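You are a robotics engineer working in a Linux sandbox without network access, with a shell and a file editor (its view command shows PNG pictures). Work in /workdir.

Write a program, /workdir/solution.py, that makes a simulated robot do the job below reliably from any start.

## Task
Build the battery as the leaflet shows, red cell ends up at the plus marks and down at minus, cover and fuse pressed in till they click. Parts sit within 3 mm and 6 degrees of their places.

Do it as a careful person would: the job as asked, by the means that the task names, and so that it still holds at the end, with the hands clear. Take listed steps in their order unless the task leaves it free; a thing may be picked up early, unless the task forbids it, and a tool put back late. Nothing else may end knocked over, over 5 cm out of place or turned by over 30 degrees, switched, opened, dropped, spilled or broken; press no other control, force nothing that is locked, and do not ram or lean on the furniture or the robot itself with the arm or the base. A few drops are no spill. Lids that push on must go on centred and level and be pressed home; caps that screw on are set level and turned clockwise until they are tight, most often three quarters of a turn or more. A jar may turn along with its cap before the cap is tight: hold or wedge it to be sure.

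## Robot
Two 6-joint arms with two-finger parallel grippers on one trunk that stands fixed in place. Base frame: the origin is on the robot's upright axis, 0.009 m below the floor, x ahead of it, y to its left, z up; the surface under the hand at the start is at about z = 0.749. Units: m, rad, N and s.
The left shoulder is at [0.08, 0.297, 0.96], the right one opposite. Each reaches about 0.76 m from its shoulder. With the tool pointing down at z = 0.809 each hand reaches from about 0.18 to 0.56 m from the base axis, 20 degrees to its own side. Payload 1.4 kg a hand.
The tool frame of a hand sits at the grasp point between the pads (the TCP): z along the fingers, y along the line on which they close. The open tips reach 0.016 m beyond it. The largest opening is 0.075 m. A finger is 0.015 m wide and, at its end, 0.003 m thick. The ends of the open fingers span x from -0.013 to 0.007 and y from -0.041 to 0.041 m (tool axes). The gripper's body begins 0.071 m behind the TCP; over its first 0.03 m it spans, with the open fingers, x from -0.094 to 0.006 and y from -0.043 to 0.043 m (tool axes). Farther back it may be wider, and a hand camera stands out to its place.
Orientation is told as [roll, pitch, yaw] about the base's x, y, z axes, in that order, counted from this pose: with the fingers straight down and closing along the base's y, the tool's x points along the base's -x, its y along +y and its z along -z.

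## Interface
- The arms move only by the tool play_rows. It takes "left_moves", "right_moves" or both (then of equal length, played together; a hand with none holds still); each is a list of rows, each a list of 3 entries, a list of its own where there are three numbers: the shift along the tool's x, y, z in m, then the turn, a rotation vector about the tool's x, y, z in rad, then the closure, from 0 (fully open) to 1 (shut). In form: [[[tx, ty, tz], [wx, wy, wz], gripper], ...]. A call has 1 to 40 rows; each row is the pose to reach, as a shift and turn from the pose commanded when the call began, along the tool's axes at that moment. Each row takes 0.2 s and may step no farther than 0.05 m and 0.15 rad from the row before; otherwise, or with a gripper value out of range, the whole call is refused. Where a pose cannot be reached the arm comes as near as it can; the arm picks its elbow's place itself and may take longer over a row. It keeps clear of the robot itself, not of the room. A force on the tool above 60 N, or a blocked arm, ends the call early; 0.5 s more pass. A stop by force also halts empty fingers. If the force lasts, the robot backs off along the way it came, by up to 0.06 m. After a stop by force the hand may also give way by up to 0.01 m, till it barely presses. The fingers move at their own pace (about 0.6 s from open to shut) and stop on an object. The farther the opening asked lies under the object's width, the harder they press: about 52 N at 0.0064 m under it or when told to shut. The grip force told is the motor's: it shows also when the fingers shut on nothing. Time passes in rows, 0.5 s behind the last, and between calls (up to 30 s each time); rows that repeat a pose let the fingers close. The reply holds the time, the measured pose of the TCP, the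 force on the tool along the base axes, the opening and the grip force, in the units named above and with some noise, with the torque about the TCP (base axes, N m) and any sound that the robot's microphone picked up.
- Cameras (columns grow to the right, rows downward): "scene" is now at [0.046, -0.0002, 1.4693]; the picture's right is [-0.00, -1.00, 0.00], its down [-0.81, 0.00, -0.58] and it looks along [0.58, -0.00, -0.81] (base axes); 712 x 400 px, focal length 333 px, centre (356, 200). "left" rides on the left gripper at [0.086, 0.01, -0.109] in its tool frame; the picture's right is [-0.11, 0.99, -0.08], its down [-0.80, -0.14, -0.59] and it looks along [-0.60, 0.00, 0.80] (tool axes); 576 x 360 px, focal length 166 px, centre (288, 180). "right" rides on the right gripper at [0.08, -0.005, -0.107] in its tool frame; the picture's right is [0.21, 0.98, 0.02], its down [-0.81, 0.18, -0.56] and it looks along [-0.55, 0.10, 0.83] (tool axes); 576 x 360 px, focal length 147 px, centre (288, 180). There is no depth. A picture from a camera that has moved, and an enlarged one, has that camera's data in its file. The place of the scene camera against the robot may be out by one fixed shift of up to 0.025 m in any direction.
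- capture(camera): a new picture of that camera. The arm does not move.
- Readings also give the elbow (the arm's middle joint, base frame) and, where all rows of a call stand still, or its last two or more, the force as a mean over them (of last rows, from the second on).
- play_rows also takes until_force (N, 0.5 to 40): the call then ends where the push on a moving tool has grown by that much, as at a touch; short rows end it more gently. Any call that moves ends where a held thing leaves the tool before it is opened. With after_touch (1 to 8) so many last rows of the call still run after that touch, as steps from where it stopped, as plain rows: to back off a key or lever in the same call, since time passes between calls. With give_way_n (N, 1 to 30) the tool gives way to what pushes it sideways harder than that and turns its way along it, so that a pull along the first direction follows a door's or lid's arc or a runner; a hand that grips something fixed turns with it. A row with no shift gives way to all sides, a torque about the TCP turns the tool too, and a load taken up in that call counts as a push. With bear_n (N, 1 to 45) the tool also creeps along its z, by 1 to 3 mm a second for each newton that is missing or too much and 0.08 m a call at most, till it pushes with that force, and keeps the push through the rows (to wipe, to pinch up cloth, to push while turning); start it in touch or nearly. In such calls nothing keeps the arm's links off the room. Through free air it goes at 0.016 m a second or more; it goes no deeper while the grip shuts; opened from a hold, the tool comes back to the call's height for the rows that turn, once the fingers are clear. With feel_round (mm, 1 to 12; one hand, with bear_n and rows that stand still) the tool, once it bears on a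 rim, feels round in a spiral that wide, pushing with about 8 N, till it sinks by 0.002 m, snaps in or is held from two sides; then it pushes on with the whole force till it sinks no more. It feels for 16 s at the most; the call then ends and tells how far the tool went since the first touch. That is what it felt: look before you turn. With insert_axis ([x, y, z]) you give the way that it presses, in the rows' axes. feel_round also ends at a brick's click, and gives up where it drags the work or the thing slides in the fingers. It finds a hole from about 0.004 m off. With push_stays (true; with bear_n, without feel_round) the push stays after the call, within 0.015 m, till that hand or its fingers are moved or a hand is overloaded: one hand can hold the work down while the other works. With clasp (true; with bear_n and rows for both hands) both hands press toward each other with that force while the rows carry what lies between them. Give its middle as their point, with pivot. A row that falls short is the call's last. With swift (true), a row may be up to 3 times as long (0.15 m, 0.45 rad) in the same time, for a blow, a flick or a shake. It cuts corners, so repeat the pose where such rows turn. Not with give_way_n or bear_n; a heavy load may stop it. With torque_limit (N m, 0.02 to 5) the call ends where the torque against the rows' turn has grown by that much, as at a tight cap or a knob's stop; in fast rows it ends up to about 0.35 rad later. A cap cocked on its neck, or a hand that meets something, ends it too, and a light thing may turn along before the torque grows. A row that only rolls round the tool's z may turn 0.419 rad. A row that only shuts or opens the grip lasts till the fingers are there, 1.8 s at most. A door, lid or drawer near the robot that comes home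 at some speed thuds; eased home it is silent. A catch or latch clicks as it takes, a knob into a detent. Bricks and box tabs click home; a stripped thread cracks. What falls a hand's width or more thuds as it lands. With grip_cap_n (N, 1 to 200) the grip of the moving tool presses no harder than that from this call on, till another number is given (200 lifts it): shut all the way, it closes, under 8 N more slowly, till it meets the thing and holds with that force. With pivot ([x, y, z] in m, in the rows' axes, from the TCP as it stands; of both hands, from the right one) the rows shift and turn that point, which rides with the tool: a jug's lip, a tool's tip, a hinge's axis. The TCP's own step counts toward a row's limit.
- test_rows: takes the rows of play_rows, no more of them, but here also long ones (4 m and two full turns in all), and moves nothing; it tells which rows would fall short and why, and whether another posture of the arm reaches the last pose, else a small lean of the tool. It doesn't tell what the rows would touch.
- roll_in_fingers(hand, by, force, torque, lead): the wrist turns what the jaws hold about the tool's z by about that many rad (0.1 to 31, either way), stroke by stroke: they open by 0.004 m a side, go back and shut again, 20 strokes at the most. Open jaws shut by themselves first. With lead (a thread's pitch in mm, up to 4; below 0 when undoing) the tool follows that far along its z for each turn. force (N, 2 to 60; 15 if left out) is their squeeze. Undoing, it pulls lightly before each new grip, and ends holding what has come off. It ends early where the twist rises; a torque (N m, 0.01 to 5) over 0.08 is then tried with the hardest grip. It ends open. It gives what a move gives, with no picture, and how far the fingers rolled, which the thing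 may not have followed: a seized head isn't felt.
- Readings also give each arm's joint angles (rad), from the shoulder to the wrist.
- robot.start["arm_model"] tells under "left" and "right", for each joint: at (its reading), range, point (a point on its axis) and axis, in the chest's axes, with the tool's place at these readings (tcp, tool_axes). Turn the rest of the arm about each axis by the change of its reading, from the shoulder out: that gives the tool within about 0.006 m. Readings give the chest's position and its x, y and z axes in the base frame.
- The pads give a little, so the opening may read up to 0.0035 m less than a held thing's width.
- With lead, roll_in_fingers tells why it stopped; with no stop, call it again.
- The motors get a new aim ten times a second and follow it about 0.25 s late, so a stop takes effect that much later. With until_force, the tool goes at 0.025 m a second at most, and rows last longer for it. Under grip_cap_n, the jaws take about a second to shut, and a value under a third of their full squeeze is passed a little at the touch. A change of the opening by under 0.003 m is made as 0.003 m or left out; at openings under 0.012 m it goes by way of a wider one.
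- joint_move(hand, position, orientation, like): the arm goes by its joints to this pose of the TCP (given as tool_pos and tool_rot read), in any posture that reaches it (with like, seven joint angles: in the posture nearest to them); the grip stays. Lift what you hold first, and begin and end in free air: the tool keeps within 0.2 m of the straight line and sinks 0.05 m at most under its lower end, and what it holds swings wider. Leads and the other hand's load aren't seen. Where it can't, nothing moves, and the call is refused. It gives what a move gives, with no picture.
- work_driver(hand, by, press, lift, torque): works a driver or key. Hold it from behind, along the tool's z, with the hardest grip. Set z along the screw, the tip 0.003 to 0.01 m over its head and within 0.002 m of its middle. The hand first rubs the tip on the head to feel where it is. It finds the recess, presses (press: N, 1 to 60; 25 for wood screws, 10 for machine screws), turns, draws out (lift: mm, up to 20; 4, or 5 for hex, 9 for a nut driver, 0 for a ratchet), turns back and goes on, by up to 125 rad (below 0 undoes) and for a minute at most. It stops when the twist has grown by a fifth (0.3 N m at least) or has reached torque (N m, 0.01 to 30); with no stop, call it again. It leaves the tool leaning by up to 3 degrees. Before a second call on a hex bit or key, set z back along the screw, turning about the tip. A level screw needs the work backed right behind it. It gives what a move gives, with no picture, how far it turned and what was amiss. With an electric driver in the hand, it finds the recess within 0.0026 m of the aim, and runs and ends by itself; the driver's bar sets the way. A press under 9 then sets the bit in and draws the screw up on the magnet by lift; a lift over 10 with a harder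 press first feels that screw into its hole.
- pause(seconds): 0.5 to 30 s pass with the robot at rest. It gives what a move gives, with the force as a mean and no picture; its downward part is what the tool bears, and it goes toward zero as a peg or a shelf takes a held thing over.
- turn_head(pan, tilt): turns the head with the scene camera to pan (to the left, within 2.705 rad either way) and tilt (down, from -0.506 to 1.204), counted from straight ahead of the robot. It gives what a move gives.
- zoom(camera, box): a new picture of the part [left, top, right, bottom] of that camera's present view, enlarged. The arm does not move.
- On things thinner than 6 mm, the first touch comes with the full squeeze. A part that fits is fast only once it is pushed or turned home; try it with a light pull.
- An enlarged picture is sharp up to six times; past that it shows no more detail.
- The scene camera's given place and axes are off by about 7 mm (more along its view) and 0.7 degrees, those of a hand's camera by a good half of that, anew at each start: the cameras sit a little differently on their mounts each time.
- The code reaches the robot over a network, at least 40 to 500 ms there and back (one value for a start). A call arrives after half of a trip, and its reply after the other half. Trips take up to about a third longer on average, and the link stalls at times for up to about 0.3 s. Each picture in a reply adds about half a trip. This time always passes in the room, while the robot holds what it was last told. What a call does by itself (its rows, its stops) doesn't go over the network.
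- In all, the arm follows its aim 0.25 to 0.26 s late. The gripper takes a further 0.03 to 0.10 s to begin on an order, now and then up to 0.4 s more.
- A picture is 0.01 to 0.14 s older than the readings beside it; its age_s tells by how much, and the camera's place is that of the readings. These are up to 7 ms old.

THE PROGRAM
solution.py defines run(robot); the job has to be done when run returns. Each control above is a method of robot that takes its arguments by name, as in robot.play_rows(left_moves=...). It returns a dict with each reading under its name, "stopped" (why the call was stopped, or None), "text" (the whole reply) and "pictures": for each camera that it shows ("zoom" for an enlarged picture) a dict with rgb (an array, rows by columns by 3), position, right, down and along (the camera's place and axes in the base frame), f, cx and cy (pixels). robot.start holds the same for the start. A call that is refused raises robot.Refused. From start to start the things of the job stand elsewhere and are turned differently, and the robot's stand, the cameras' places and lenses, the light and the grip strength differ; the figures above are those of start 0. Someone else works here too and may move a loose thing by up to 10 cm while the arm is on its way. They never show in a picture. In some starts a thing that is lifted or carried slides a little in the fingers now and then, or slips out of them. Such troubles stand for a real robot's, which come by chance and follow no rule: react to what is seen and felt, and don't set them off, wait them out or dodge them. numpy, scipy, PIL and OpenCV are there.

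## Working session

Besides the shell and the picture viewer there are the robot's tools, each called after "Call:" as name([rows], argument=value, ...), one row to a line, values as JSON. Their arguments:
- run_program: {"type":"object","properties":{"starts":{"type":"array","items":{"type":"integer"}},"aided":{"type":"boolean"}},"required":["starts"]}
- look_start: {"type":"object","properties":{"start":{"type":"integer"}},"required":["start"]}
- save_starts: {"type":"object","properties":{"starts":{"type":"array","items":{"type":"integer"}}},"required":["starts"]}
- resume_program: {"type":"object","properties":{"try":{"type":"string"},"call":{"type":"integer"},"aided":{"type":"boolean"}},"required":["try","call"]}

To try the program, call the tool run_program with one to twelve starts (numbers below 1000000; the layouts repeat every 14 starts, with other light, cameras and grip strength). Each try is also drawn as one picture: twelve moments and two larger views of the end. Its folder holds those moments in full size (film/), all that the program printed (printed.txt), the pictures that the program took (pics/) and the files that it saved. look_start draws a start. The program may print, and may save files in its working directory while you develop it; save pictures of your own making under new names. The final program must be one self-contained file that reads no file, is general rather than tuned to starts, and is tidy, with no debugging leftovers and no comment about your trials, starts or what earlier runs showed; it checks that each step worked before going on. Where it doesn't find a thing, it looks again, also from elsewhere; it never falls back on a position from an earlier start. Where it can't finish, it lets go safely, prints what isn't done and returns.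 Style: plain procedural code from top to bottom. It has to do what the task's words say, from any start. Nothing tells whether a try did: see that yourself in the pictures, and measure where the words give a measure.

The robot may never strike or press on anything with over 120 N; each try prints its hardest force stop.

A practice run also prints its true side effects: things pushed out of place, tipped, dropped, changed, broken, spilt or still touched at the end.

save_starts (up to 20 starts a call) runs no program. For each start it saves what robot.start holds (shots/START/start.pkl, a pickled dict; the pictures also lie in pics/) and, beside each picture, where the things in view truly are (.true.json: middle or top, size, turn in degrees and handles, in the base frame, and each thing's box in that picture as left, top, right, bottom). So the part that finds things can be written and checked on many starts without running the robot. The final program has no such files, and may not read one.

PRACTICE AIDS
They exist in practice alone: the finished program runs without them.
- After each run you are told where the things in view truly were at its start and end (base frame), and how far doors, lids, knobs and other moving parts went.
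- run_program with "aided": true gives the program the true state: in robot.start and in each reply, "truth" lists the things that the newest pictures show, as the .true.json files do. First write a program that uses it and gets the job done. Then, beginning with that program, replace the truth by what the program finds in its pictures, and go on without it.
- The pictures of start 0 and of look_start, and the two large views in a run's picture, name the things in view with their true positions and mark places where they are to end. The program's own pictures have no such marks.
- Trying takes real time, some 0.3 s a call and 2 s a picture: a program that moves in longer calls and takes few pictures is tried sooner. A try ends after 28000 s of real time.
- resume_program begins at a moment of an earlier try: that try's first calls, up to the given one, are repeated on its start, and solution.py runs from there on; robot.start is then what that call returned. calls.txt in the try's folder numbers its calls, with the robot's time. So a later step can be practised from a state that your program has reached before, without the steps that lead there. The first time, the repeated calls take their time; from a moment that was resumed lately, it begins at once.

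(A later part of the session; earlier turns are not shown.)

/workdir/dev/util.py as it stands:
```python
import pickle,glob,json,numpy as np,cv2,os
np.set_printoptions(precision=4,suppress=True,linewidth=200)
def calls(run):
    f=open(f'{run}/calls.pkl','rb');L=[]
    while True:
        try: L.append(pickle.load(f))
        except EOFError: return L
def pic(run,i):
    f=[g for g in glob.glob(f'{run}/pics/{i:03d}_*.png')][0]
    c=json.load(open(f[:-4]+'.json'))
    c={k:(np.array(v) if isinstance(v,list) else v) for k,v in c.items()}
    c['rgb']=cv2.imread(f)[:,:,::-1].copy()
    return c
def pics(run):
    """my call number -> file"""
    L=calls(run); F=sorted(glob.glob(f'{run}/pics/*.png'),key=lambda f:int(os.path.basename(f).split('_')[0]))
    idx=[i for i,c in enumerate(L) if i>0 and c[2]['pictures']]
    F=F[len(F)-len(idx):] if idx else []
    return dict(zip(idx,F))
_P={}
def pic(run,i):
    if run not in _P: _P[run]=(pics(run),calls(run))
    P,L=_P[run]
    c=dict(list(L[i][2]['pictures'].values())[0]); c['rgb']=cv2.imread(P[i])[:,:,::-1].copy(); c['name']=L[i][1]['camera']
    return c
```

```bash
cd /workdir && cat src/7_plan.py src/9_job.py
```

```text
# ---------------------------------------------------------------- planning

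MAP_CORNER, MAP_SIZE = np.array([0.0, -0.75]), (900, 1500)
CLEARANCES = ((1, np.inf), (2, 8.0), (4, 2.5), (7, 0.8), (12, 0.2))    # what it costs to come nearer than so many mm
TRUNK = corners((-0.1, -0.36, 0.0), (0.13, 0.36, 0.99))
SPARE_SPOTS = [(75, 185), (75, 130), (88, 60), (88, 0), (88, -60), (-90, -115), (-60, -110), (-95, -240), (-120, 60), (-120, -30)]


def map_cells(points):
    return np.clip(np.round((points[:, :2] - MAP_CORNER) * 1000).astype(np.int32), 0, np.subtract(MAP_SIZE, 1))


def height_maps(parts):
    """The heights of all that is in the way, on a millimetre grid, widened by each of the clearances."""
    heights = np.full(MAP_SIZE, KIT["board"][0][2] - KIT["scale"] * BOARD_THICKNESS, np.float32)
    leaflet = at(KIT["home"], block(230, 0, 70, 200, 0, 300))
    for solid in sorted(fixtures() + solids_of(parts) + [leaflet, TRUNK], key=lambda solid: solid[:, 2].max()):
        cv2.fillConvexPoly(heights, cv2.convexHull(map_cells(solid)[:, ::-1].astype(np.int32)), solid[:, 2].max())
    return [cv2.dilate(heights, cv2.getStructuringElement(cv2.MORPH_ELLIPSE, (2 * r + 1,) * 2)) for r, _ in CLEARANCES]


def crowding(maps, pose, cloud):
    """What it costs to have these points, given in the frame of the pose, so near to other things."""
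    points = pose[0] + cloud @ pose[1].T
    (i, j), z, worst = map_cells(points).T, points[:, 2] + 0.001, 0.0
    for heights, (_, cost) in zip(maps[::-1], CLEARANCES[::-1]):
        under = heights[i, j] > z
        if not under.any():
            break
        i, j, z, worst = i[under], j[under], z[under], cost
    return worst


def skin(solid, step):
    """Points all over a convex solid."""
    points = [solid]
    for a, b, c in solid[ConvexHull(solid).simplices]:
        n = 1 + int(max(norm(b - a), norm(c - a), norm(c - b)) / step)
        i, j = np.triu_indices(n + 1)
        points.append(a + np.outer(i / n, b - a) + np.outer(1 - j / n, c - a))
    points = np.vstack(points)
    return points[np.unique(np.round(points / step), axis=0, return_index=True)[1]]


@functools.lru_cache(maxsize=None)
def gripper_cloud(hand, opening):
    """Points on the gripper, in the tool's frame, at an opening in whole millimetres."""
    solids = gripper_solids(hand, opening / 1000)
    return np.vstack([skin(s, 0.002) for s in solids[:2]] + [skin(s, 0.007) for s in solids[2:4]]
                     + [skin(s + 0.003 * np.sign(s - s.mean(0)), 0.011) for s in solids[4:]])


def part_cloud(kind):
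    return np.vstack([skin(solid, 5.0) for solid in SOLIDS[kind]]) * KIT["scale"]


def grasp(point, axes, pad, width, cost=0.0, spare=14):
    """A grasp in the part's frame, with the given point of the pads (tool frame, m) at the part's point (mm)."""
    width = width * KIT["scale"]
    return {"pose": (np.multiply(point, KIT["scale"]) - axes @ pad, axes), "width": width, "cost": cost,
            "opening": round(min(1000 * width + spare, 1000 * FULL_OPENING))}


def mid_pad(depth):
    """The middle of the pads, so many millimetres from their ends."""
    return TIP + np.array([0, 0, -depth]) / 1000


def pad_corner(axes, way):
    """The end of the pads that reaches farthest that way."""
    return TIP + np.array([6.2 * np.clip(6 * axes[:, 0] @ way, -1, 1), 0, 0]) / 1000


def leaning(bearing, degrees):
    return [tool_axes(bearing, np.radians(lean)) for lean in degrees]


def grasps_of(kind):
    upright, across = (-20, -10, 0, 10, 20, 30, 40), np.pi / 2
    if kind == "cell":
        return ([grasp(end @ [0, 0, 32.5 - down], end @ R, mid_pad(depth), 18, cost)
                 for end in (FLAT, UPSIDE_DOWN) for down, depth, cost in ((7, 5.5, 0.6), (12, 9, 0.0))
                 for R in leaning(0, (-50, -44, -15, 0, 10, 20, 30, 40, 52, 58))]
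                + [grasp((0, 0, 0), R, mid_pad(6), 18) for R in leaning(0, (-120, -90, -60, 60, 90, 120))])
    if kind == "spacer":
        return [grasp((0, v, 7), R, mid_pad(4.5), 47, abs(v) / 30) for v in (0, -22, 22, -42, 42) for R in leaning(across, upright)]
    if kind == "contact board":
        return [grasp(4 * R[:, 2] * [1, 1, 0] + [0, 0, 2.6], R, pad_corner(R, -UP), width)
                for bearing, width in ((0, 32), (across, 16)) for R in leaning(bearing, upright)]
    if kind == "cover":
        return ([grasp((0, 0, COVER_TOP - 14), R, mid_pad(9), 52.5, 0, 16) for R in leaning(across, upright)]
                + [grasp((0, v, COVER_TOP - 14), R, mid_pad(9), 52.5, 3, 16) for v in (-44, 44) for R in leaning(across, (-45, 0, 25, 50))]
                + [grasp(4 * R[:, 2] * [1, 1, 0] + [0, 0, COVER_TOP + 1.2], R, pad_corner(R, -UP), 26.2, 1.5)
                   for R in leaning(0, (-41, -36, 0, 15, 30, 45, 52, 58, 70, 80, 89))]
                + [grasp((-21, 0, COVER_TOP / 2), ON_SIDE.T @ R, mid_pad(7), COVER_TOP, 4, 10)
                   for bearing in (-across, across) for R in leaning(bearing, upright)])
    flat = (56, 60, 75, 90, 105, 120, 130, 138, -42, -50, -60, -75, -90, -105, -120, -124)
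    return ([grasp((2.4 * np.sign(R[0, 2]), 0, 13 - 4.5 * R[2, 2]), R, pad_corner(R, (np.sign(R[0, 2]), 0, 0)), 18.8, 0, 12) for R in leaning(0, flat)]
            + [grasp((0, 0, 14), R, mid_pad(4), 18.8, 0, 12) for R in leaning(0, (-15, 0, 15, 30, 160, 180, 200))]
            + [grasp((0, 0, 6), R, pad_corner(R, UP), 15.1, 2, 12) for R in leaning(0, (146, 160, 180, 200, 215, 228, 234))])


def twins(kind, pose):
    """The poses in which the part looks the same as in this one."""
    n = 24 if kind == "cell" else 2
    return [(pose[0], pose[1] @ rz(2 * np.pi * k / n)) for k in range(n)]


def backed(pose, distance=0.012, rise=0.0):
    """The tool drawn back along its fingers, and raised."""
    return pose[0] - distance * pose[1][:, 2] + rise * UP, pose[1]


def pose_cost(maps, hand, pose, opening, rise=0.025):
    """How awkward it is to bring the tool to this pose; infinite where it can't be done."""
    if pose[1][2, 2] > -0.45:
        return np.inf
    q = motor_angles(hand, pose)
    margin = joint_margin(q)
    if margin > 0.02:
        margin = min(margin, joint_margin(motor_angles(hand, shifted(pose, rise * UP))))
    if margin <= 0.02:
        return np.inf
    cloud = gripper_cloud(hand, opening)
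    cost = crowding(maps, pose, cloud)
    if cost < np.inf:
        cost = max(cost, crowding(maps, backed(pose), cloud))
    return cost + 0.05 / margin + 3 * (1 + pose[1][2, 2]) + 0.3 * (q[4] ** 2 + q[5] ** 2)


def stand(maps, kind, pose, drops, rise=0.025):
    """For each hand and grasp, the best way to hold the part in this pose: (cost, twin, height of letting go)."""
    table = {}
    for hand, (k, hold) in itertools.product(SIDE, enumerate(grasps_of(kind))):
        ways = []
        for twin in twins(kind, pose):
            tool = compose(twin, hold["pose"])
            if abs(tool[1][2, 1]) < 0.3 and tool[1][2, 2] < -0.45 and joint_margin(inverse(hand, tool)) > -0.1:
                ways += [(pose_cost(maps, hand, shifted(tool, drop * UP), hold["opening"], rise - drop) + price, twin, drop)
                         for drop, price in drops]
        best = min(ways, key=lambda way: way[0], default=(np.inf,))
        if best[0] < np.inf:
            table[hand, k] = (best[0] + hold["cost"] / 2 + 0.5 * KIT["failed"].count((kind, hand, k)), *best[1:])
    return table


def spare_poses(maps, part):
    """Free places on the board where the part can be put down to be taken afresh."""
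    kind, cloud, poses = part["kind"], part_cloud(part["kind"]), []
    middle = SOLIDS[kind][0].mean(0)
    faces = {"cell": [FLAT, UPSIDE_DOWN, ON_SIDE], "cover": [FLAT, ON_SIDE], "fuse": [ON_SIDE, UPSIDE_DOWN]}.get(kind, [FLAT])
    for (u, v), face in itertools.product(SPARE_SPOTS, faces):
        for angle in np.radians(np.arange(0, 360 if face is ON_SIDE else 30 if kind == "cell" else 180, 90 if kind == "cell" else 30)):
            R = KIT["board"][1] @ rz(angle) @ face
            pose = at((at(KIT["board"], (u, v, resting_height(kind, face))), R), -middle), R
            if crowding(maps, pose, cloud) < 0.5:
                poses.append(pose)
    return poses


def best_link(a, b):
    """The cheapest hand and grasp that serve in both tables: (cost, key)."""
    return min(((a[key][0] + b[key][0], key) for key in a if key in b), default=(np.inf, None))


def plan_move(part, goal, regrasp):
    """The first pick and place on the cheapest way to the goal's table, or, with no goal, to a free place."""
    kind, maps = part["kind"], height_maps(others(part))
    tables = [stand(maps, kind, part["pose"], [(0, 0)]), goal or {}]
    if regrasp:
        drops = [(0, 0), (0.007, 3)] if kind == "fuse" else [(0, 0)]
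        tables += [stand(maps, kind, pose, drops) for pose in spare_poses(maps, part)]
    best, open_ends = {0: (0.0, None, None)}, [0]
    while open_ends:
        i = min(open_ends, key=lambda n: best[n][0])
        open_ends.remove(i)
        if i == 1 or (i and goal is None):
            cost, j, (hand, k) = best[i]
            return {"cost": cost, "part": part, "hand": hand, "number": k, "grasp": grasps_of(kind)[k], "from": tables[0][hand, k][1],
                    "to": tables[j][hand, k][1], "drop": tables[j][hand, k][2], "last": j == 1}
        picks = {key: way for key, way in tables[i].items() if not way[2]}
        for j in range(1, len(tables)):
            cost, key = best_link(picks, tables[j])
            if best[i][0] + cost + 2 < best.get(j, (np.inf,))[0]:
                best[j] = (best[i][0] + cost + 2, *(best[i][1:] if i else (j, key)))
                open_ends += [j] * (j not in open_ends)
    return None


# ---------------------------------------------------------------- the job

WORKING_DISTANCE = 0.39
CLICKING = ("cover", "fuse")


def build_order(robot):
    """The leaflet's steps as (kind, seat on the board): back row, then front row, each with its plus marks first."""
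    view, redness = look_at(robot, "scene", at(KIT["board"], (LABEL_U, 0, 0))), []
    for u, v in POCKETS:
        r, g, _ = np.median(sample(view["image"], project(view, at(KIT["board"], circle(LABEL_U + u, v, 0.7, 7)[None, :, :3])))[0], axis=0)
        redness.append((r - g) / (r + g + 1))
    plus = [(k % 2 == 1) == (np.median(redness[1::2]) > np.median(redness[::2])) for k in range(len(POCKETS))]
    order = sorted(range(len(POCKETS)), key=lambda k: (-POCKETS[k][0], not plus[k]))
    return ([("cell", ((*POCKETS[k], SEATS["cell"][0]), FLAT if plus[k] else UPSIDE_DOWN)) for k in order]
            + [(kind, ((0, 0, SEATS[kind][0]), FLAT)) for kind in ("spacer", "contact board", "cover", "fuse")])


def seat_pose(kind, seat):
    if kind == "fuse":
        cover = built("cover")[0]["pose"]
        return at(cover, (0, 0, SOCKET_TOP - SEATS[kind][1])), rz(heading(cover[1][:, 0]))
    return at(KIT["board"], seat[0]), KIT["board"][1] @ seat[1]


def look_from_elsewhere(robot):
    """Seeks the missing parts all over the table, and with the hands' cameras behind what hides them from the head."""
    take_stock(robot, wide=True)
    for hand, side in SIDE.items():
        if any(map(missing, SOLIDS)):
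            ARM[hand]["opening"] = FULL_OPENING
            travel(robot, hand, (at(KIT["board"], (70, -40 * side, 200)), tool_axes(-1.3 * side, 0.5)))
            views = [look(robot, hand, at(KIT["board"], corners((-60, v - 90, 0), (170, v + 90, 0)))) for v in (0, 170 * side)]
            align_hand(views[0])
            seek_missing([dict(view, pose=views[0]["pose"]) for view in views], ())
            go_to_rest(robot, hand)


def plan_step(kind, seat):
    pose = seat_pose(kind, seat)
    drops = [(0, 0), (0.006, 0.3), (0.013, 0.6)] if kind == "cell" else [(0, 0), (0.003, 1)]
    goal = stand(height_maps(others(None)), kind, pose, drops, SEATS[kind][1] * KIT["scale"] + 0.015)
    parts = [part for part in KIT["loose"] if part["kind"] == kind]
    parts = [part for part in parts if part["pose"][1][2, 2] * pose[1][2, 2] > -0.5] or parts * (not missing(kind))
    plans = list(filter(None, [plan_move(part, goal, False) for part in parts]))
    if not any(plan["cost"] < 9 for plan in plans):
        plans = filter(None, [plan_move(part, goal, True) for part in parts])
    return min(plans, key=lambda plan: plan["cost"], default=None)


def carry_out(robot, plan):
    """One pick and place, from rest to rest. Tells if the part went into its seat."""
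    hand, part = plan["hand"], plan["part"]
    print("PLAN", part["kind"], hand, round(plan["cost"], 1), plan["last"], plan["drop"], plan["number"], round(plan["grasp"]["width"], 3), within(KIT["board"], plan["from"][0]).round(), within(KIT["board"], plan["to"][0]).round())  # DEV
    worked = take(robot, plan)
    if worked and not plan["last"]:
        put_down(robot, plan)
    elif worked:
        worked = insert(robot, plan)
        if part["kind"] == "fuse":
            go_to_rest(robot, OTHER[hand])
        if worked or not holding(hand, plan["grasp"]):
            print("let go", worked, ARM[hand]["width"])  # DEV
            let_go(robot, hand, plan["grasp"])
        else:
            put_aside(robot, plan)
    if not worked:
        KIT["failed"].append((part["kind"], hand, plan["number"]))
    go_to_rest(robot, hand)
    return worked and plan["last"]


def height_over_seat(robot, part, seat):
    """How high (mm) the part stands over its seat; None if it isn't there, and infinite if it is askew."""
    entry, enough = SEATS[part["kind"]][1::2]
    part["pose"] = seat
    views = close_views(robot, ("scene", *SIDE), part, middle_of(part))
    if not refit(views, part, STANDING_PROUD, odds=1.3):
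        start_from_best(views, part, [shifted(seat, rise * KIT["scale"] * UP) for rise in np.linspace(0, min(entry, 22), 4)], ASKEW)
        if not refit(views, part, ASKEW):
            return None
    off = (part["pose"][0] - seat[0]) / KIT["scale"]
    tilt = norm(part["pose"][1][:, 2] - seat[1][:, 2])
    print("SEATED", part["kind"], off.round(1), np.degrees(tilt).round(1))  # DEV
    return off[2] if norm(off[:2]) < 2.5 and off[2] < enough + 1 and tilt < (0.25 if part["kind"] == "fuse" else 0.07) else np.inf


def settle(robot, part, seat, clicks):
    """Checks the part in its seat and presses it home where that is needed. Tells if it is home."""
    clicking = part["kind"] in CLICKING
    for presses in range(3):
        height = height_over_seat(robot, part, seat)
        if height is None or height == np.inf:
            break
        if height < 1.8 and (not clicking or KIT["clicks"] > clicks or presses == 2):
            part["silent"] = clicking and KIT["clicks"] == clicks
            return True
        if presses < 2:
            press_home(robot, part, 55 if clicking else 15 + 20 * presses)
    print("The", part["kind"], "is not in its seat.")
    part["propped"] = True
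    return False


def start_up(robot):
    """Finds the kit board and calibrates by it. Tells if that worked."""
    set_up(robot)
    for hand in SIDE:
        renew_aim(robot, hand)
    glide(robot, {hand: [rest_angles(hand)] for hand in SIDE})
    for pan, tilt in ((-0.1, 1.0), (0.2, 0.9), (-0.4, 0.9), (0.0, 1.15)):
        robot.turn_head(pan=pan, tilt=tilt)
        KIT["camera"] = camera_pose(robot.capture(camera="scene")["pictures"]["scene"])
        if find_board(robot):
            sight_fingers(robot)
            return sight_board(robot, LABEL_VIEWS) or (find_board(robot) and sight_board(robot, LABEL_VIEWS))
    return False


def clear_the_way(robot, goal):
    """Puts on the board the loose parts that it would run into on its way to the goal."""
    for _ in range(5):
        take_stock(robot)
        reach = within(KIT["board"], goal[0])[0]
        strays = [part for part in KIT["loose"] if not on_board(middle_of(part))
                  and np.all(np.abs(within(KIT["board"], middle_of(part))[:2] - (reach / 2, 0)) < (175 + abs(reach) / 2, 315))]
        plan = next(filter(None, (plan_move(part, None, True) for part in strays)), None)
        if plan is None:
            return
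        carry_out(robot, plan)


def move_board(robot, goal, tolerance):
    """Slides the board to the goal. Tells if it is there."""
    for _ in range(3):
        clear_the_way(robot, goal)
        slide_board(robot, goal, tolerance / 2)
        print("BOARD", ((KIT["board"][0] - goal[0]) * 1000).round(1), np.degrees(turn_vector(KIT["board"][1] @ goal[1].T)).round(1))  # DEV
        if norm((KIT["board"][0] - goal[0])[:2]) < tolerance:
            return True
    return False


def build(robot):
    """Takes the leaflet's steps in turn, as far as they can be done. Gives those that are left."""
    steps, tries = build_order(robot)[len(KIT["built"]):], 0
    while steps and tries < 10:
        dev_save(len(KIT["built"]))  # DEV
        plan = take_stock(robot) and plan_step(*steps[0])
        if not plan:
            look_from_elsewhere(robot)
            plan = plan_step(*steps[0])
        tries, clicks = tries + (1 if plan else 4), KIT["clicks"]
        if plan and carry_out(robot, plan) and settle(robot, plan["part"], plan["to"], clicks):
            forget(plan["part"])
            KIT["built"].append(plan["part"])
            steps, tries = steps[1:], 0
            KIT["failed"].clear()
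    return steps


def run(robot):
    if not start_up(robot):
        print("Not done: the kit board was not found, and nothing is built.")
        return
    KIT["home"] = home = KIT["board"]
    dev_save("start")  # DEV
    move_board(robot, shifted(home, home[1][:, 0] * (WORKING_DISTANCE - home[0][0])), 0.02)
    sight_board(robot, LABEL_VIEWS[-1:])
    faults = ["the " + kind + " is not built in" for kind, _ in build(robot)]
    faults += ["no click was heard from the " + part["kind"] for part in KIT["built"] if part["silent"]]
    dev_save("built")  # DEV
    if not move_board(robot, home, 0.01):
        faults.append("the kit board is not quite back in its place")
    print("Not done: " + "; ".join(faults) + "." if faults else "The battery is built.")
```

```bash
cd /workdir && cat src/8_handle.py dev/logger.py dev/e8run.py dev/replay.py
```

```text
# ---------------------------------------------------------------- taking and putting

FINGERTIPS = TIP + [[0, -0.01, 0], [0, 0.01, 0]]


def lifted(hand, pose, height):
    """Motor angles for the pose raised to this height, with the tool leaning outward as far as that needs."""
    axis = unit(np.cross(pose[0] - shoulder(hand), UP))
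    tries = [motor_angles(hand, (np.r_[pose[0][:2], height], turn(lean * axis) @ pose[1])) for lean in np.arange(0, 0.8, 0.03)]
    return np.clip(next((q for q in tries if joint_margin(q) > 0), max(tries, key=joint_margin)), JOINT_LOW, JOINT_HIGH)


def route_to(hand, end, held=None):
    """Motor angles up from where the hand is, across above everything, and down to the end pose."""
    start, maps = true_pose(hand), height_maps(others(held))
    cloud = gripper_cloud(hand, 5 * round(200 * ARM[hand]["width"]))
    if held:
        cloud = np.vstack([cloud, held["grip"][0] + part_cloud(held["kind"]) @ held["grip"][1].T])
    for height in np.arange(min(start[0][2], end[0][2], 0.99), 1.0, 0.01):
        across = np.linspace(*[lifted(hand, pose, max(height, pose[0][2])) for pose in (start, end)], 30)
        if not any(crowding(maps, shifted(true_pose(hand, q), -0.018 * UP), cloud) for q in across):
            break
    up, down = [[lifted(hand, pose, z) for z in np.arange(pose[0][2], height, 0.015)] for pose in (start, end)]
    return up[1:] + list(across) + down[::-1]


def travel(robot, hand, end, held=None):
    return glide(robot, {hand: route_to(hand, end, held)}, 0.12 if held else 0.17)


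def go_to_rest(robot, *hands):
    glide(robot, {hand: route_to(hand, rest_pose(hand)) for hand in hands}, 0.17)
    for hand in hands:
        ARM[hand]["local"] = np.zeros(6)


def refit(views, part, spread, holder=None, odds=0.8, reach=12):
    """Brings the part's pose and the arms' calibration into line with the pictures. Tells if the part is there."""
    before = part["pose"], {hand: arm["local"] for hand, arm in ARM.items()}
    from_hands = [view for view in views if view["camera"] in ARM]
    for reaches in ((reach, 5, 4), (4, 3, 2, 2)):
        pose, corrections, met, missed = fit_part(views, part, spread, reaches, True, holder)
        for view in from_hands:
            correct_arm(view, corrections[view["camera"]])
        part["pose"] = compose(true_pose(holder), pose) if holder else pose
    dev_fit(views, part, before, met, missed, holder)  # DEV
    if met < max(20, odds * missed):
        part["pose"] = before[0]
        for view in from_hands:
            correct_arm(view, before[1][view["camera"]] - ARM[view["camera"]]["local"])
        return False
    if holder:
        part["grip"] = pose
    return True


def start_from_best(views, part, poses, spread):
    """Gives the part that one of the poses from which it fits the pictures best, and tells which it is."""
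    scores = []
    for pose in poses:
        part["pose"] = pose
        met, missed = fit_part(views, part, spread, (14, 4, 3, 3), True)[2:]
        scores.append((met - missed) / (met + missed + 20))
    print("guesses", np.round(scores, 2))  # DEV
    part["pose"] = poses[np.argmax(scores)]
    return np.argmax(scores)


def close_views(robot, cameras, part, point):
    return [look_at(robot, camera, point, 3.6 if part["kind"] == "fuse" else 2.2) for camera in cameras]


def likeliest_grip(views, hand, part):
    """Tries all the ways in which the part may have slid and swung between the pads."""
    tool, pad = true_pose(hand), mid_pad(6)
    step, swing = (0.0005, 0.06) if part["kind"] == "fuse" else (0.001, 0.025)
    slides = step * np.array([(x, 0, z) for x in range(-14, 15) for z in range(-14, 15)])
    outlines, found = [], []
    for view in views:
        outline, seen = visible_outline(view, part)
        outline = outline[seen & in_picture(view, project(view, at(part["pose"], outline[:, :3])))]
        outlines += [(view, outline[::1 + len(outline) // 90])] * (len(outline) > 0)
    for angle in swing * np.arange(-12, 13):
        grip = compose((pad - ry(angle) @ pad, ry(angle)), part["grip"])
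        scores = -np.linalg.norm(slides, axis=1) / step - abs(angle) / swing
        for view, outline in outlines:
            outline = placed(outline, compose(tool, grip))
            across = traced(view, outline)[2] * max(1, 0.8 * step * view["f"] / norm(view["pose"][0] - tool[0]))
            scores += contrast(view, outline, project(view, outline[:, :3] + (slides @ tool[1].T)[:, None]), across).sum(1)
        found.append((scores.max(), shifted(grip, slides[scores.argmax()])))
    grip = max(found, key=lambda f: f[0])[1]
    print("slid", ((compose(grip, invert(part["grip"]))[0] + (grip[1] @ part["grip"][1].T - np.eye(3)) @ pad) * 1000).round(1), np.degrees(turn_vector(grip[1] @ part["grip"][1].T)[1]).round(1))  # DEV
    return grip


def measure_held(robot, hand, part, focus):
    """Measures how the part lies in the fingers. Tells if it was seen there."""
    views = close_views(robot, ("scene", OTHER[hand], hand), part, focus)
    for view in views[1:]:
        part["pose"] = compose(true_pose(hand), part["grip"])
        align_hand(view)
    part["pose"] = compose(true_pose(hand), likeliest_grip(views, hand, part))
    return refit(views, part, IN_FINGERS, hand, reach=5)


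def holding(hand, hold):
    return -0.0045 < ARM[hand]["width"] - hold["width"] < 0.003


def swing_to(hand, goal, points):
    """Motor angles after the swing of the shoulder that brings the points to their height at the goal."""
    miss, J = shortfall(hand, goal, points)
    return ARM[hand]["q"] + [0, miss[:, 2].mean() / J[:, 2, 1].mean(), 0, 0, 0, 0]


def take(robot, plan):
    """Picks the part up as planned. Tells if it is in the fingers."""
    hand, part, hold = plan["hand"], plan["part"], plan["grasp"]
    part["pose"] = pose = plan["from"]
    ARM[hand].update(opening=hold["opening"] / 1000, local=np.zeros(6))
    if not travel(robot, hand, backed(compose(pose, hold["pose"]), 0.012, 0.02)):
        return False
    middle, spread = middle_of(part), PROPPED if part["kind"] in ON_RAILS or part.get("propped") else LYING
    views = close_views(robot, ("scene", hand), part, middle)
    reverse = compose((middle - rz(np.pi) @ middle, rz(np.pi)), pose)
    if part["kind"] == "fuse" and abs(pose[1][2, 2]) < 0.5 and start_from_best(views, part, [pose, reverse], spread):
        print("The fuse lies the other way round.")
        return False
    if not refit(views, part, spread):
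        print("The", part["kind"], "is not where it was.")
        forget(part)
        KIT["near_views"] = views[1:]
        return False
    goal, room = compose(part["pose"], hold["pose"]), hold["opening"] / 1000 - hold["width"]
    rise = 0.005 if room > 0.011 else 0.017
    if not move(robot, hand, backed(goal, 0.012, rise), shifted(goal, rise * UP), speed=0.05):
        return False
    trim(robot, hand, goal, FINGERTIPS, np.clip(room / 10, 0.0005, 0.0014))
    glide(robot, {hand: [swing_to(hand, shifted(goal, max(rise - 0.008, 0) * UP), FINGERTIPS)]}, 0.02, False)
    if rise > 0.008:
        move(robot, hand, goal, speed=0.02, free=False)
    print("at grasp", (compose(invert(goal), true_pose(hand))[0] * 1000).round(1))  # DEV
    if norm(true_pose(hand)[0] - goal[0]) < 0.006:
        set_opening(robot, hand, 0.0)
        found, nominal = compose(invert(true_pose(hand)), part["pose"]), invert(hold["pose"])
        part["grip"] = np.where([1, 0, 1], found[0], nominal[0]), nominal[1]
        print("gripped", ARM[hand]["width"], round(hold["width"], 4), (compose(invert(goal), true_pose(hand))[0] * 1000).round(1))  # DEV
        if holding(hand, hold) and move(robot, hand, shifted(true_pose(hand), 0.022 * UP), speed=0.05, free=False) and holding(hand, hold):
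            return True
    print("The", part["kind"], "was not gripped.")
    let_go(robot, hand, hold)
    return False


def let_go(robot, hand, hold):
    bear(robot, hand, 0)
    set_opening(robot, hand, hold["opening"] / 1000)
    pose = backed(true_pose(hand))
    move(robot, hand, pose, shifted(pose, 0.02 * UP), speed=0.05, free=False)


def lowest_points(part, pose):
    """Points of the held part, in the tool's frame, that lead the way as it is lowered to the pose."""
    points = np.vstack(SOLIDS[part["kind"]])
    heights = points @ pose[1][2]
    points = points[heights < heights.min() + 1]
    return at(part["grip"], points.mean(0, keepdims=True) if part["kind"] == "cell" else points[np.argsort(points @ [0.1, 1, 0.1])[[0, -1]]])


def tool_for(part, pose):
    """The tool's pose that has the held part at this pose."""
    return compose(pose, invert(part["grip"]))


def put_down(robot, plan):
    """Sets the held part on a free place."""
    hand, part = plan["hand"], plan["part"]
    if travel(robot, hand, shifted(tool_for(part, plan["to"]), 0.02 * UP), part) and holding(hand, plan["grasp"]):
        measure_held(robot, hand, part, middle_of(dict(part, pose=plan["to"])) + 0.02 * UP)
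        goal = tool_for(part, plan["to"])
        move(robot, hand, shifted(goal, 0.012 * UP), shifted(goal, (plan["drop"] or -0.005) * UP), speed=0.03, free=False)
    let_go(robot, hand, plan["grasp"])
    part.update(pose=plan["to"], propped=False)


def put_aside(robot, plan):
    """Sets the held part on the best free place for this grasp, or else back where it was."""
    part, key = plan["part"], (plan["hand"], plan["number"])
    maps = height_maps(others(part))
    tables = [stand(maps, part["kind"], pose, [(0, 0)]) for pose in spare_poses(maps, part)]
    ways = [table[key] for table in tables if key in table] or [(0, plan["from"])]
    put_down(robot, dict(plan, to=min(ways, key=lambda way: way[0])[1], drop=0))


def watch(robot, hand, point):
    """Brings the hand's camera near to the point, from its own side."""
    R = rest_pose(hand)[1]
    ARM[hand]["opening"] = 0.0
    travel(robot, hand, (point + [-0.07, 0.27 * SIDE[hand], 0.11] - R @ ARM[hand]["mount"][0], R))


def insert(robot, plan):
    """Brings the held part over its seat and lowers it in. Tells if it went in."""
    hand, part, seat = plan["hand"], plan["part"], plan["to"]
    _, entry, clear, enough = np.multiply(SEATS[part["kind"]], KIT["scale"])
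    focus, fine = seat[0] + entry * UP, part["kind"] == "fuse"
    if not travel(robot, hand, shifted(tool_for(part, seat), (clear + 0.018) * UP), part) or not holding(hand, plan["grasp"]):
        return False
    if fine:
        watch(robot, OTHER[hand], focus)
    for attempt in range(3):
        if not measure_held(robot, hand, part, focus):
            return False
        goal, points = tool_for(part, seat), lowest_points(part, seat)
        rise = -shortfall(hand, goal, points)[0][:, 2].mean()
        route = [lifted(hand, goal, goal[0][2] + z) for z in np.linspace(max(rise, entry + 0.012), entry + 0.006, 6)]
        if not glide(robot, {hand: route}, 0.05) or not holding(hand, plan["grasp"]):
            return False
        for _ in range(3 if fine or attempt else 1):
            measure_held(robot, hand, part, focus)
            goal, points = tool_for(part, seat), lowest_points(part, seat)
            if not trim(robot, hand, shifted(goal, entry * UP), points, 0.0005):
                break
        glide(robot, {hand: [swing_to(hand, shifted(goal, (entry - 0.003) * UP), points)]}, 0.02, False)
        print("entering", (shortfall(hand, shifted(goal, entry * UP), points)[0].mean(0) * 1000).round(1))  # DEV
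        move(robot, hand, shifted(goal, (plan["drop"] if plan["drop"] > 0.004 else -0.004) * UP), speed=0.03, free=False)
        for force in (0, 3, 6):
            if force:
                bear(robot, hand, force, points.mean(0), 1.5)
            left = -shortfall(hand, goal, points)[0][:, 2].mean()
            print("lowered", force, (shortfall(hand, goal, points)[0].mean(0) * 1000).round(1), plan["drop"])  # DEV
            if left < min(enough, plan["drop"] + 0.003):
                break
        if left < enough:
            return True
        print("The", part["kind"], "did not go in.")
        move(robot, hand, shifted(true_pose(hand), max(entry + 0.014 - left, 0.014) * UP), speed=0.04, free=False)
    return False


def press_home(robot, part, most):
    """Presses on the middle of the part's top with the shut fingers, harder and harder till it clicks."""
    maps = height_maps(others(None))

    def top():
        return part["pose"][0] + part["pose"][1][:, 2] * np.sign(part["pose"][1][2, 2]) * KIT["scale"] * np.vstack(SOLIDS[part["kind"]])[:, 2].max()

    ways = []
    for hand, lean, bearing in itertools.product(SIDE, np.radians(np.arange(0, 41, 5)), np.radians(np.arange(-90, 91, 15))):
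        R = KIT["board"][1] @ tool_axes(bearing, lean)
        pad = pad_corner(R, -UP / 4)
        ways.append((pose_cost(maps, hand, (top() + 0.005 * UP - R @ pad, R), 0, 0.008) + 5 * lean, hand, R, pad))
    cost, hand, R, pad = min(ways, key=lambda way: way[0])
    ARM[hand].update(opening=0.0, local=np.zeros(6))
    if cost < np.inf and travel(robot, hand, (top() + 0.02 * UP - R @ pad, R)):
        refit(close_views(robot, ("scene", hand), part, top()), part, STANDING_PROUD)
        goal, clicks = (top() - R @ pad, R), KIT["clicks"]
        move(robot, hand, shifted(goal, 0.006 * UP), speed=0.04)
        trim(robot, hand, goal, pad[None], 0.0007)
        glide(robot, {hand: [swing_to(hand, shifted(goal, -0.002 * UP), pad[None])]}, 0.02, False)
        for force in np.arange(5, most + 1, 5):
            if not bear(robot, hand, force, pad) or KIT["clicks"] > clicks or norm(shortfall(hand, goal, pad[None])[0][0, :2]) > 0.005:
                break
            print("press", force, (shortfall(hand, goal, pad[None])[0][0] * 1000).round(1), ARM[hand]["force"])  # DEV
        print("pressed", force, KIT["clicks"] - clicks, R[2, 2])  # DEV
        bear(robot, hand, 0)
        move(robot, hand, shifted(true_pose(hand), 0.02 * UP), speed=0.06, free=False)
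    go_to_rest(robot, hand)


def slide_board(robot, goal, tolerance):
    """Takes the board by both handles and slides it to the goal."""
    maps, grips = height_maps(others(None)), {}
    for hand, side in SIDE.items():
        holds = [grasp((u, side * HANDLE_V, HANDLE_TOP - 4), R, mid_pad(8), 8)["pose"] for u in (-30, 0, 30) for R in leaning(0, range(0, 45, 5))]
        costs = [pose_cost(maps, hand, compose(KIT["board"], hold), 26) + (0 if reachable(hand, compose(goal, hold)) else np.inf) for hold in holds]
        if min(costs) == np.inf:
            return False
        grips[hand] = compose(KIT["board"], holds[np.argmin(costs)])
        ARM[hand].update(opening=0.026, local=np.zeros(6))
    arrived = (glide(robot, {hand: route_to(hand, shifted(grips[hand], 0.04 * UP)) for hand in SIDE}, 0.17)
               and glide(robot, {hand: straight(hand, [grips[hand]]) for hand in SIDE}, 0.05))
    if arrived and all(0.003 < set_opening(robot, hand, 0.0) < 0.012 for hand in SIDE):
        ends = {hand: compose(goal, compose(invert(KIT["board"]), true_pose(hand))) for hand in SIDE}
        force = 3.0
        for _ in range(50):
            left = {hand: (ends[hand][0] - true_pose(hand)[0]) * [1, 1, 0] for hand in SIDE}
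            far = max(map(norm, left.values()))
            print("slide", [(d * 1000).round(1) for d in left.values()], round(force, 1))  # DEV
            if far < tolerance or force > 20:
                break
            step, aims = min(0.02, 0.7 * far), {}
            for hand, arm in ARM.items():
                q = motor_angles(hand, shifted(ends[hand], left[hand] * (step / far - 1)))
                aims[hand] = list(np.linspace(arm["aim"], q - arm["sag"] + strain(hand, force * left[hand] / far), 5)[1:])
            if not play(robot, aims):
                break
            gone = far - max(norm((ends[hand][0] - true_pose(hand)[0])[:2]) for hand in SIDE)
            force += (2.0 if far > 0.02 else 1.0) * np.clip(0.8 - gone / step, -1, 1)
        play(robot, {hand: list(np.linspace(arm["aim"], arm["q"] - arm["sag"], 5)) for hand, arm in ARM.items()})
    for hand in SIDE:
        set_opening(robot, hand, 0.026)
    glide(robot, {hand: straight(hand, [shifted(true_pose(hand), 0.045 * UP)]) for hand in SIDE}, 0.05, False)
    go_to_rest(robot, *SIDE)
    return find_board(robot)



# ---- development logging wrapper
import pickle as _pickle, time as _time, traceback as _tb, builtins as _bi
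_LOGF = open('log.txt', 'w')
_CALLS = []
def print(*a, **k):
    _bi.print('[%d]' % len(_CALLS), *a, **k, file=_LOGF); _LOGF.flush()
np.set_printoptions(precision=4, suppress=True, linewidth=200)
class _Log:
    def __init__(s, r):
        s._r = r; s.start = r.start; s.Refused = r.Refused; s._f = open('calls.pkl', 'wb'); s._put('start', {}, r.start)
    def _put(s, n, k, r):
        d = {a: b for a, b in r.items() if a != 'pictures'}
        d['pictures'] = {c: {a: b for a, b in p.items() if a != 'rgb'} for c, p in r.get('pictures', {}).items()}
        _pickle.dump((n, k, d, _time.time()), s._f); s._f.flush()
    def __getattr__(s, n):
        def f(**k):
            r = getattr(s._r, n)(**k); _CALLS.append(n); s._put(n, k, r); return r
        return f
_run = run
def run(robot):
    t = _time.time()
    try:
        _run(_Log(robot))
    except Exception:
        print(_tb.format_exc()); _bi.print(_tb.format_exc()[-500:])
    _bi.print('real s', round(_time.time() - t), 'cpu', round(_time.process_time()))
def dev_fit(views, part, before, met, missed, holder, tag=''):
    m, shown, hits = KIT['last_fit']; ims = {}; k = 0; stats = []
    for v, o, _ in m:
        im = ims.setdefault(v['camera'], (255 * (v['image'][:, :, ::-1] / 255) ** .7).astype(np.uint8).copy())
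        for p, s, h in zip(project(v, o[:, :3]), shown[k:], hits[k:]):
            if s: im[int(p[1]), int(p[0])] = (0, 255, 255) if h else (255, 0, 255)
        stats.append(f"{v['camera'][0]}{hits[k:k+len(o)].sum()}/{shown[k:k+len(o)].sum()}"); k += len(o)
    cv2.imwrite('fit%03d%s.jpg' % (len(_CALLS), tag), np.hstack([im[20:380, 68:644] if im.shape[0] > 360 else im for im in ims.values()]), [1, 95])
    d = compose(invert(before[0]), part['pose'])
    extra = ('grip change', ((compose(invert(true_pose(holder)), part['pose'])[0] - part['grip'][0]) * 1000).round(1)) if holder else ()
    print('fit', part['kind'], *stats, 'moved', ((part['pose'][0] - before[0][0]) * 1000).round(1), np.degrees(turn_vector(d[1])).round(1), *extra, (ARM[views[-1]['camera']]['local'] * 1000).round())
def dev_save(name):
    _pickle.dump((ARM, {k: v for k, v in KIT.items() if k != 'last_fit'}), open('state%03d.pkl' % len(_CALLS), 'wb')); print('STATE', name)
def dev_load(path):
    a, k = _pickle.load(open(path, 'rb')); ARM.update(a); KIT.update({'failed': [], 'clicks': 0}); KIT.update(k)
import sys as _sys
_close_views = close_views
def close_views(robot, cameras, part, point):
    views = _close_views(robot, cameras, part, point)
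    _pickle.dump((_sys._getframe(1).f_code.co_name, ARM, {k: v for k, v in KIT.items() if k not in ('last_fit', 'near_views')}, part, [dict(v, image=None) for v in views]), open('case%03d.pkl' % len(_CALLS), 'wb'))
    return views

def run(robot):
    dev_load('/workdir/runs/018_start0/state025.pkl')
    cover = KIT["built"].pop(); KIT["loose"].append(cover)
    height_over_seat(robot, cover, seat_pose("cover", ((0,0,18), FLAT)))
    forget(cover); KIT["built"].append(cover)
    take_stock(robot)
    plan = plan_step("fuse", None)
    hand = plan["hand"]
    take(robot, plan)
    for k in range(6):
        print("RESULT", insert(robot, plan))
        bear(robot, hand, 0)
        move(robot, hand, shifted(true_pose(hand), 0.02 * UP), speed=0.03, free=False)
        move(robot, hand, shifted(true_pose(hand), [0.02 * (k % 3 - 1), -0.05, 0.02]))
import sys; sys.path.insert(0,'/workdir/dev')
from util import *
import sol
from sol import *
class Fake:
    def __init__(s,run): s.start=calls(run)[0][2]
def show(view,outlines,name='a.png',sc=2,hits=None):
    im=cv2.resize(view['image'][:,:,::-1].clip(0,255).astype(np.uint8),None,fx=sc,fy=sc,interpolation=cv2.INTER_CUBIC)
    for k,p in enumerate(project(view,outlines[:,:3])):
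        if np.abs(p).max()<5000: cv2.circle(im,tuple(((p*sc-.5)*16).astype(int)),16,(0,255,255) if hits is None or hits[k] else (255,0,255),-1,cv2.LINE_AA,4)
    if name: cv2.imwrite(name,im)
    return im
def truth(run,upto=10**9):
    T={}
    for c in calls(run)[:upto]:
        t=c[2].get('truth',[])
        if isinstance(t,dict): t=t.get('things',sum([v['things'] if isinstance(v,dict) else v for v in t.values()],[]))
        for x in t: T.setdefault((x['name'],tuple(np.round(x['centre'],2))),x)
    return list(T.values())
def true_board(run):
    b=[t for t in truth(run) if t['name']=='battery kit board'][0]
    s=b['size'][0]/.6
    return np.array([b['centre'][0],b['centre'][1],b['foot_top_z'][0]+.012*s]),s,b['yaw']+90
def begin(run):
    L=calls(run); set_up(Fake(run))
    KIT.update(scale=0.001,f=L[0][2]['pictures']['scene']['f'])
    KIT['camera']=camera_pose(pic(run,5))
    keep=sol.look; sol.look=lambda r,c,p: as_view(pic(run,6),'scene')
    find_board(None); sol.look=keep
    return L
RUNS=[f'runs/010_start{i}' for i in (0,1,2,3,5,7,8,9,10,11,12,13)]
def draw_parts(v,parts,sc=1):
    O=[]
    for p in parts:
        o=placed(part_outline(p,within(p['pose'],v['pose'][0])),p['pose']);O.append(o[~hidden(v['pose'][0],o[:,:3],solids_of(parts))])
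    return show(v,np.vstack(O),None,sc)
def case(run,n):
    who,a,k,part,V=pickle.load(open(f'{run}/case{n:03d}.pkl','rb'));ARM.update(a);KIT.clear();KIT.update(k)
    for i,v in enumerate(V): v['image']=cv2.GaussianBlur(pic(run,n-len(V)+1+i)['rgb'].astype(np.float32),(0,0),.8)
    return who,part,V
```

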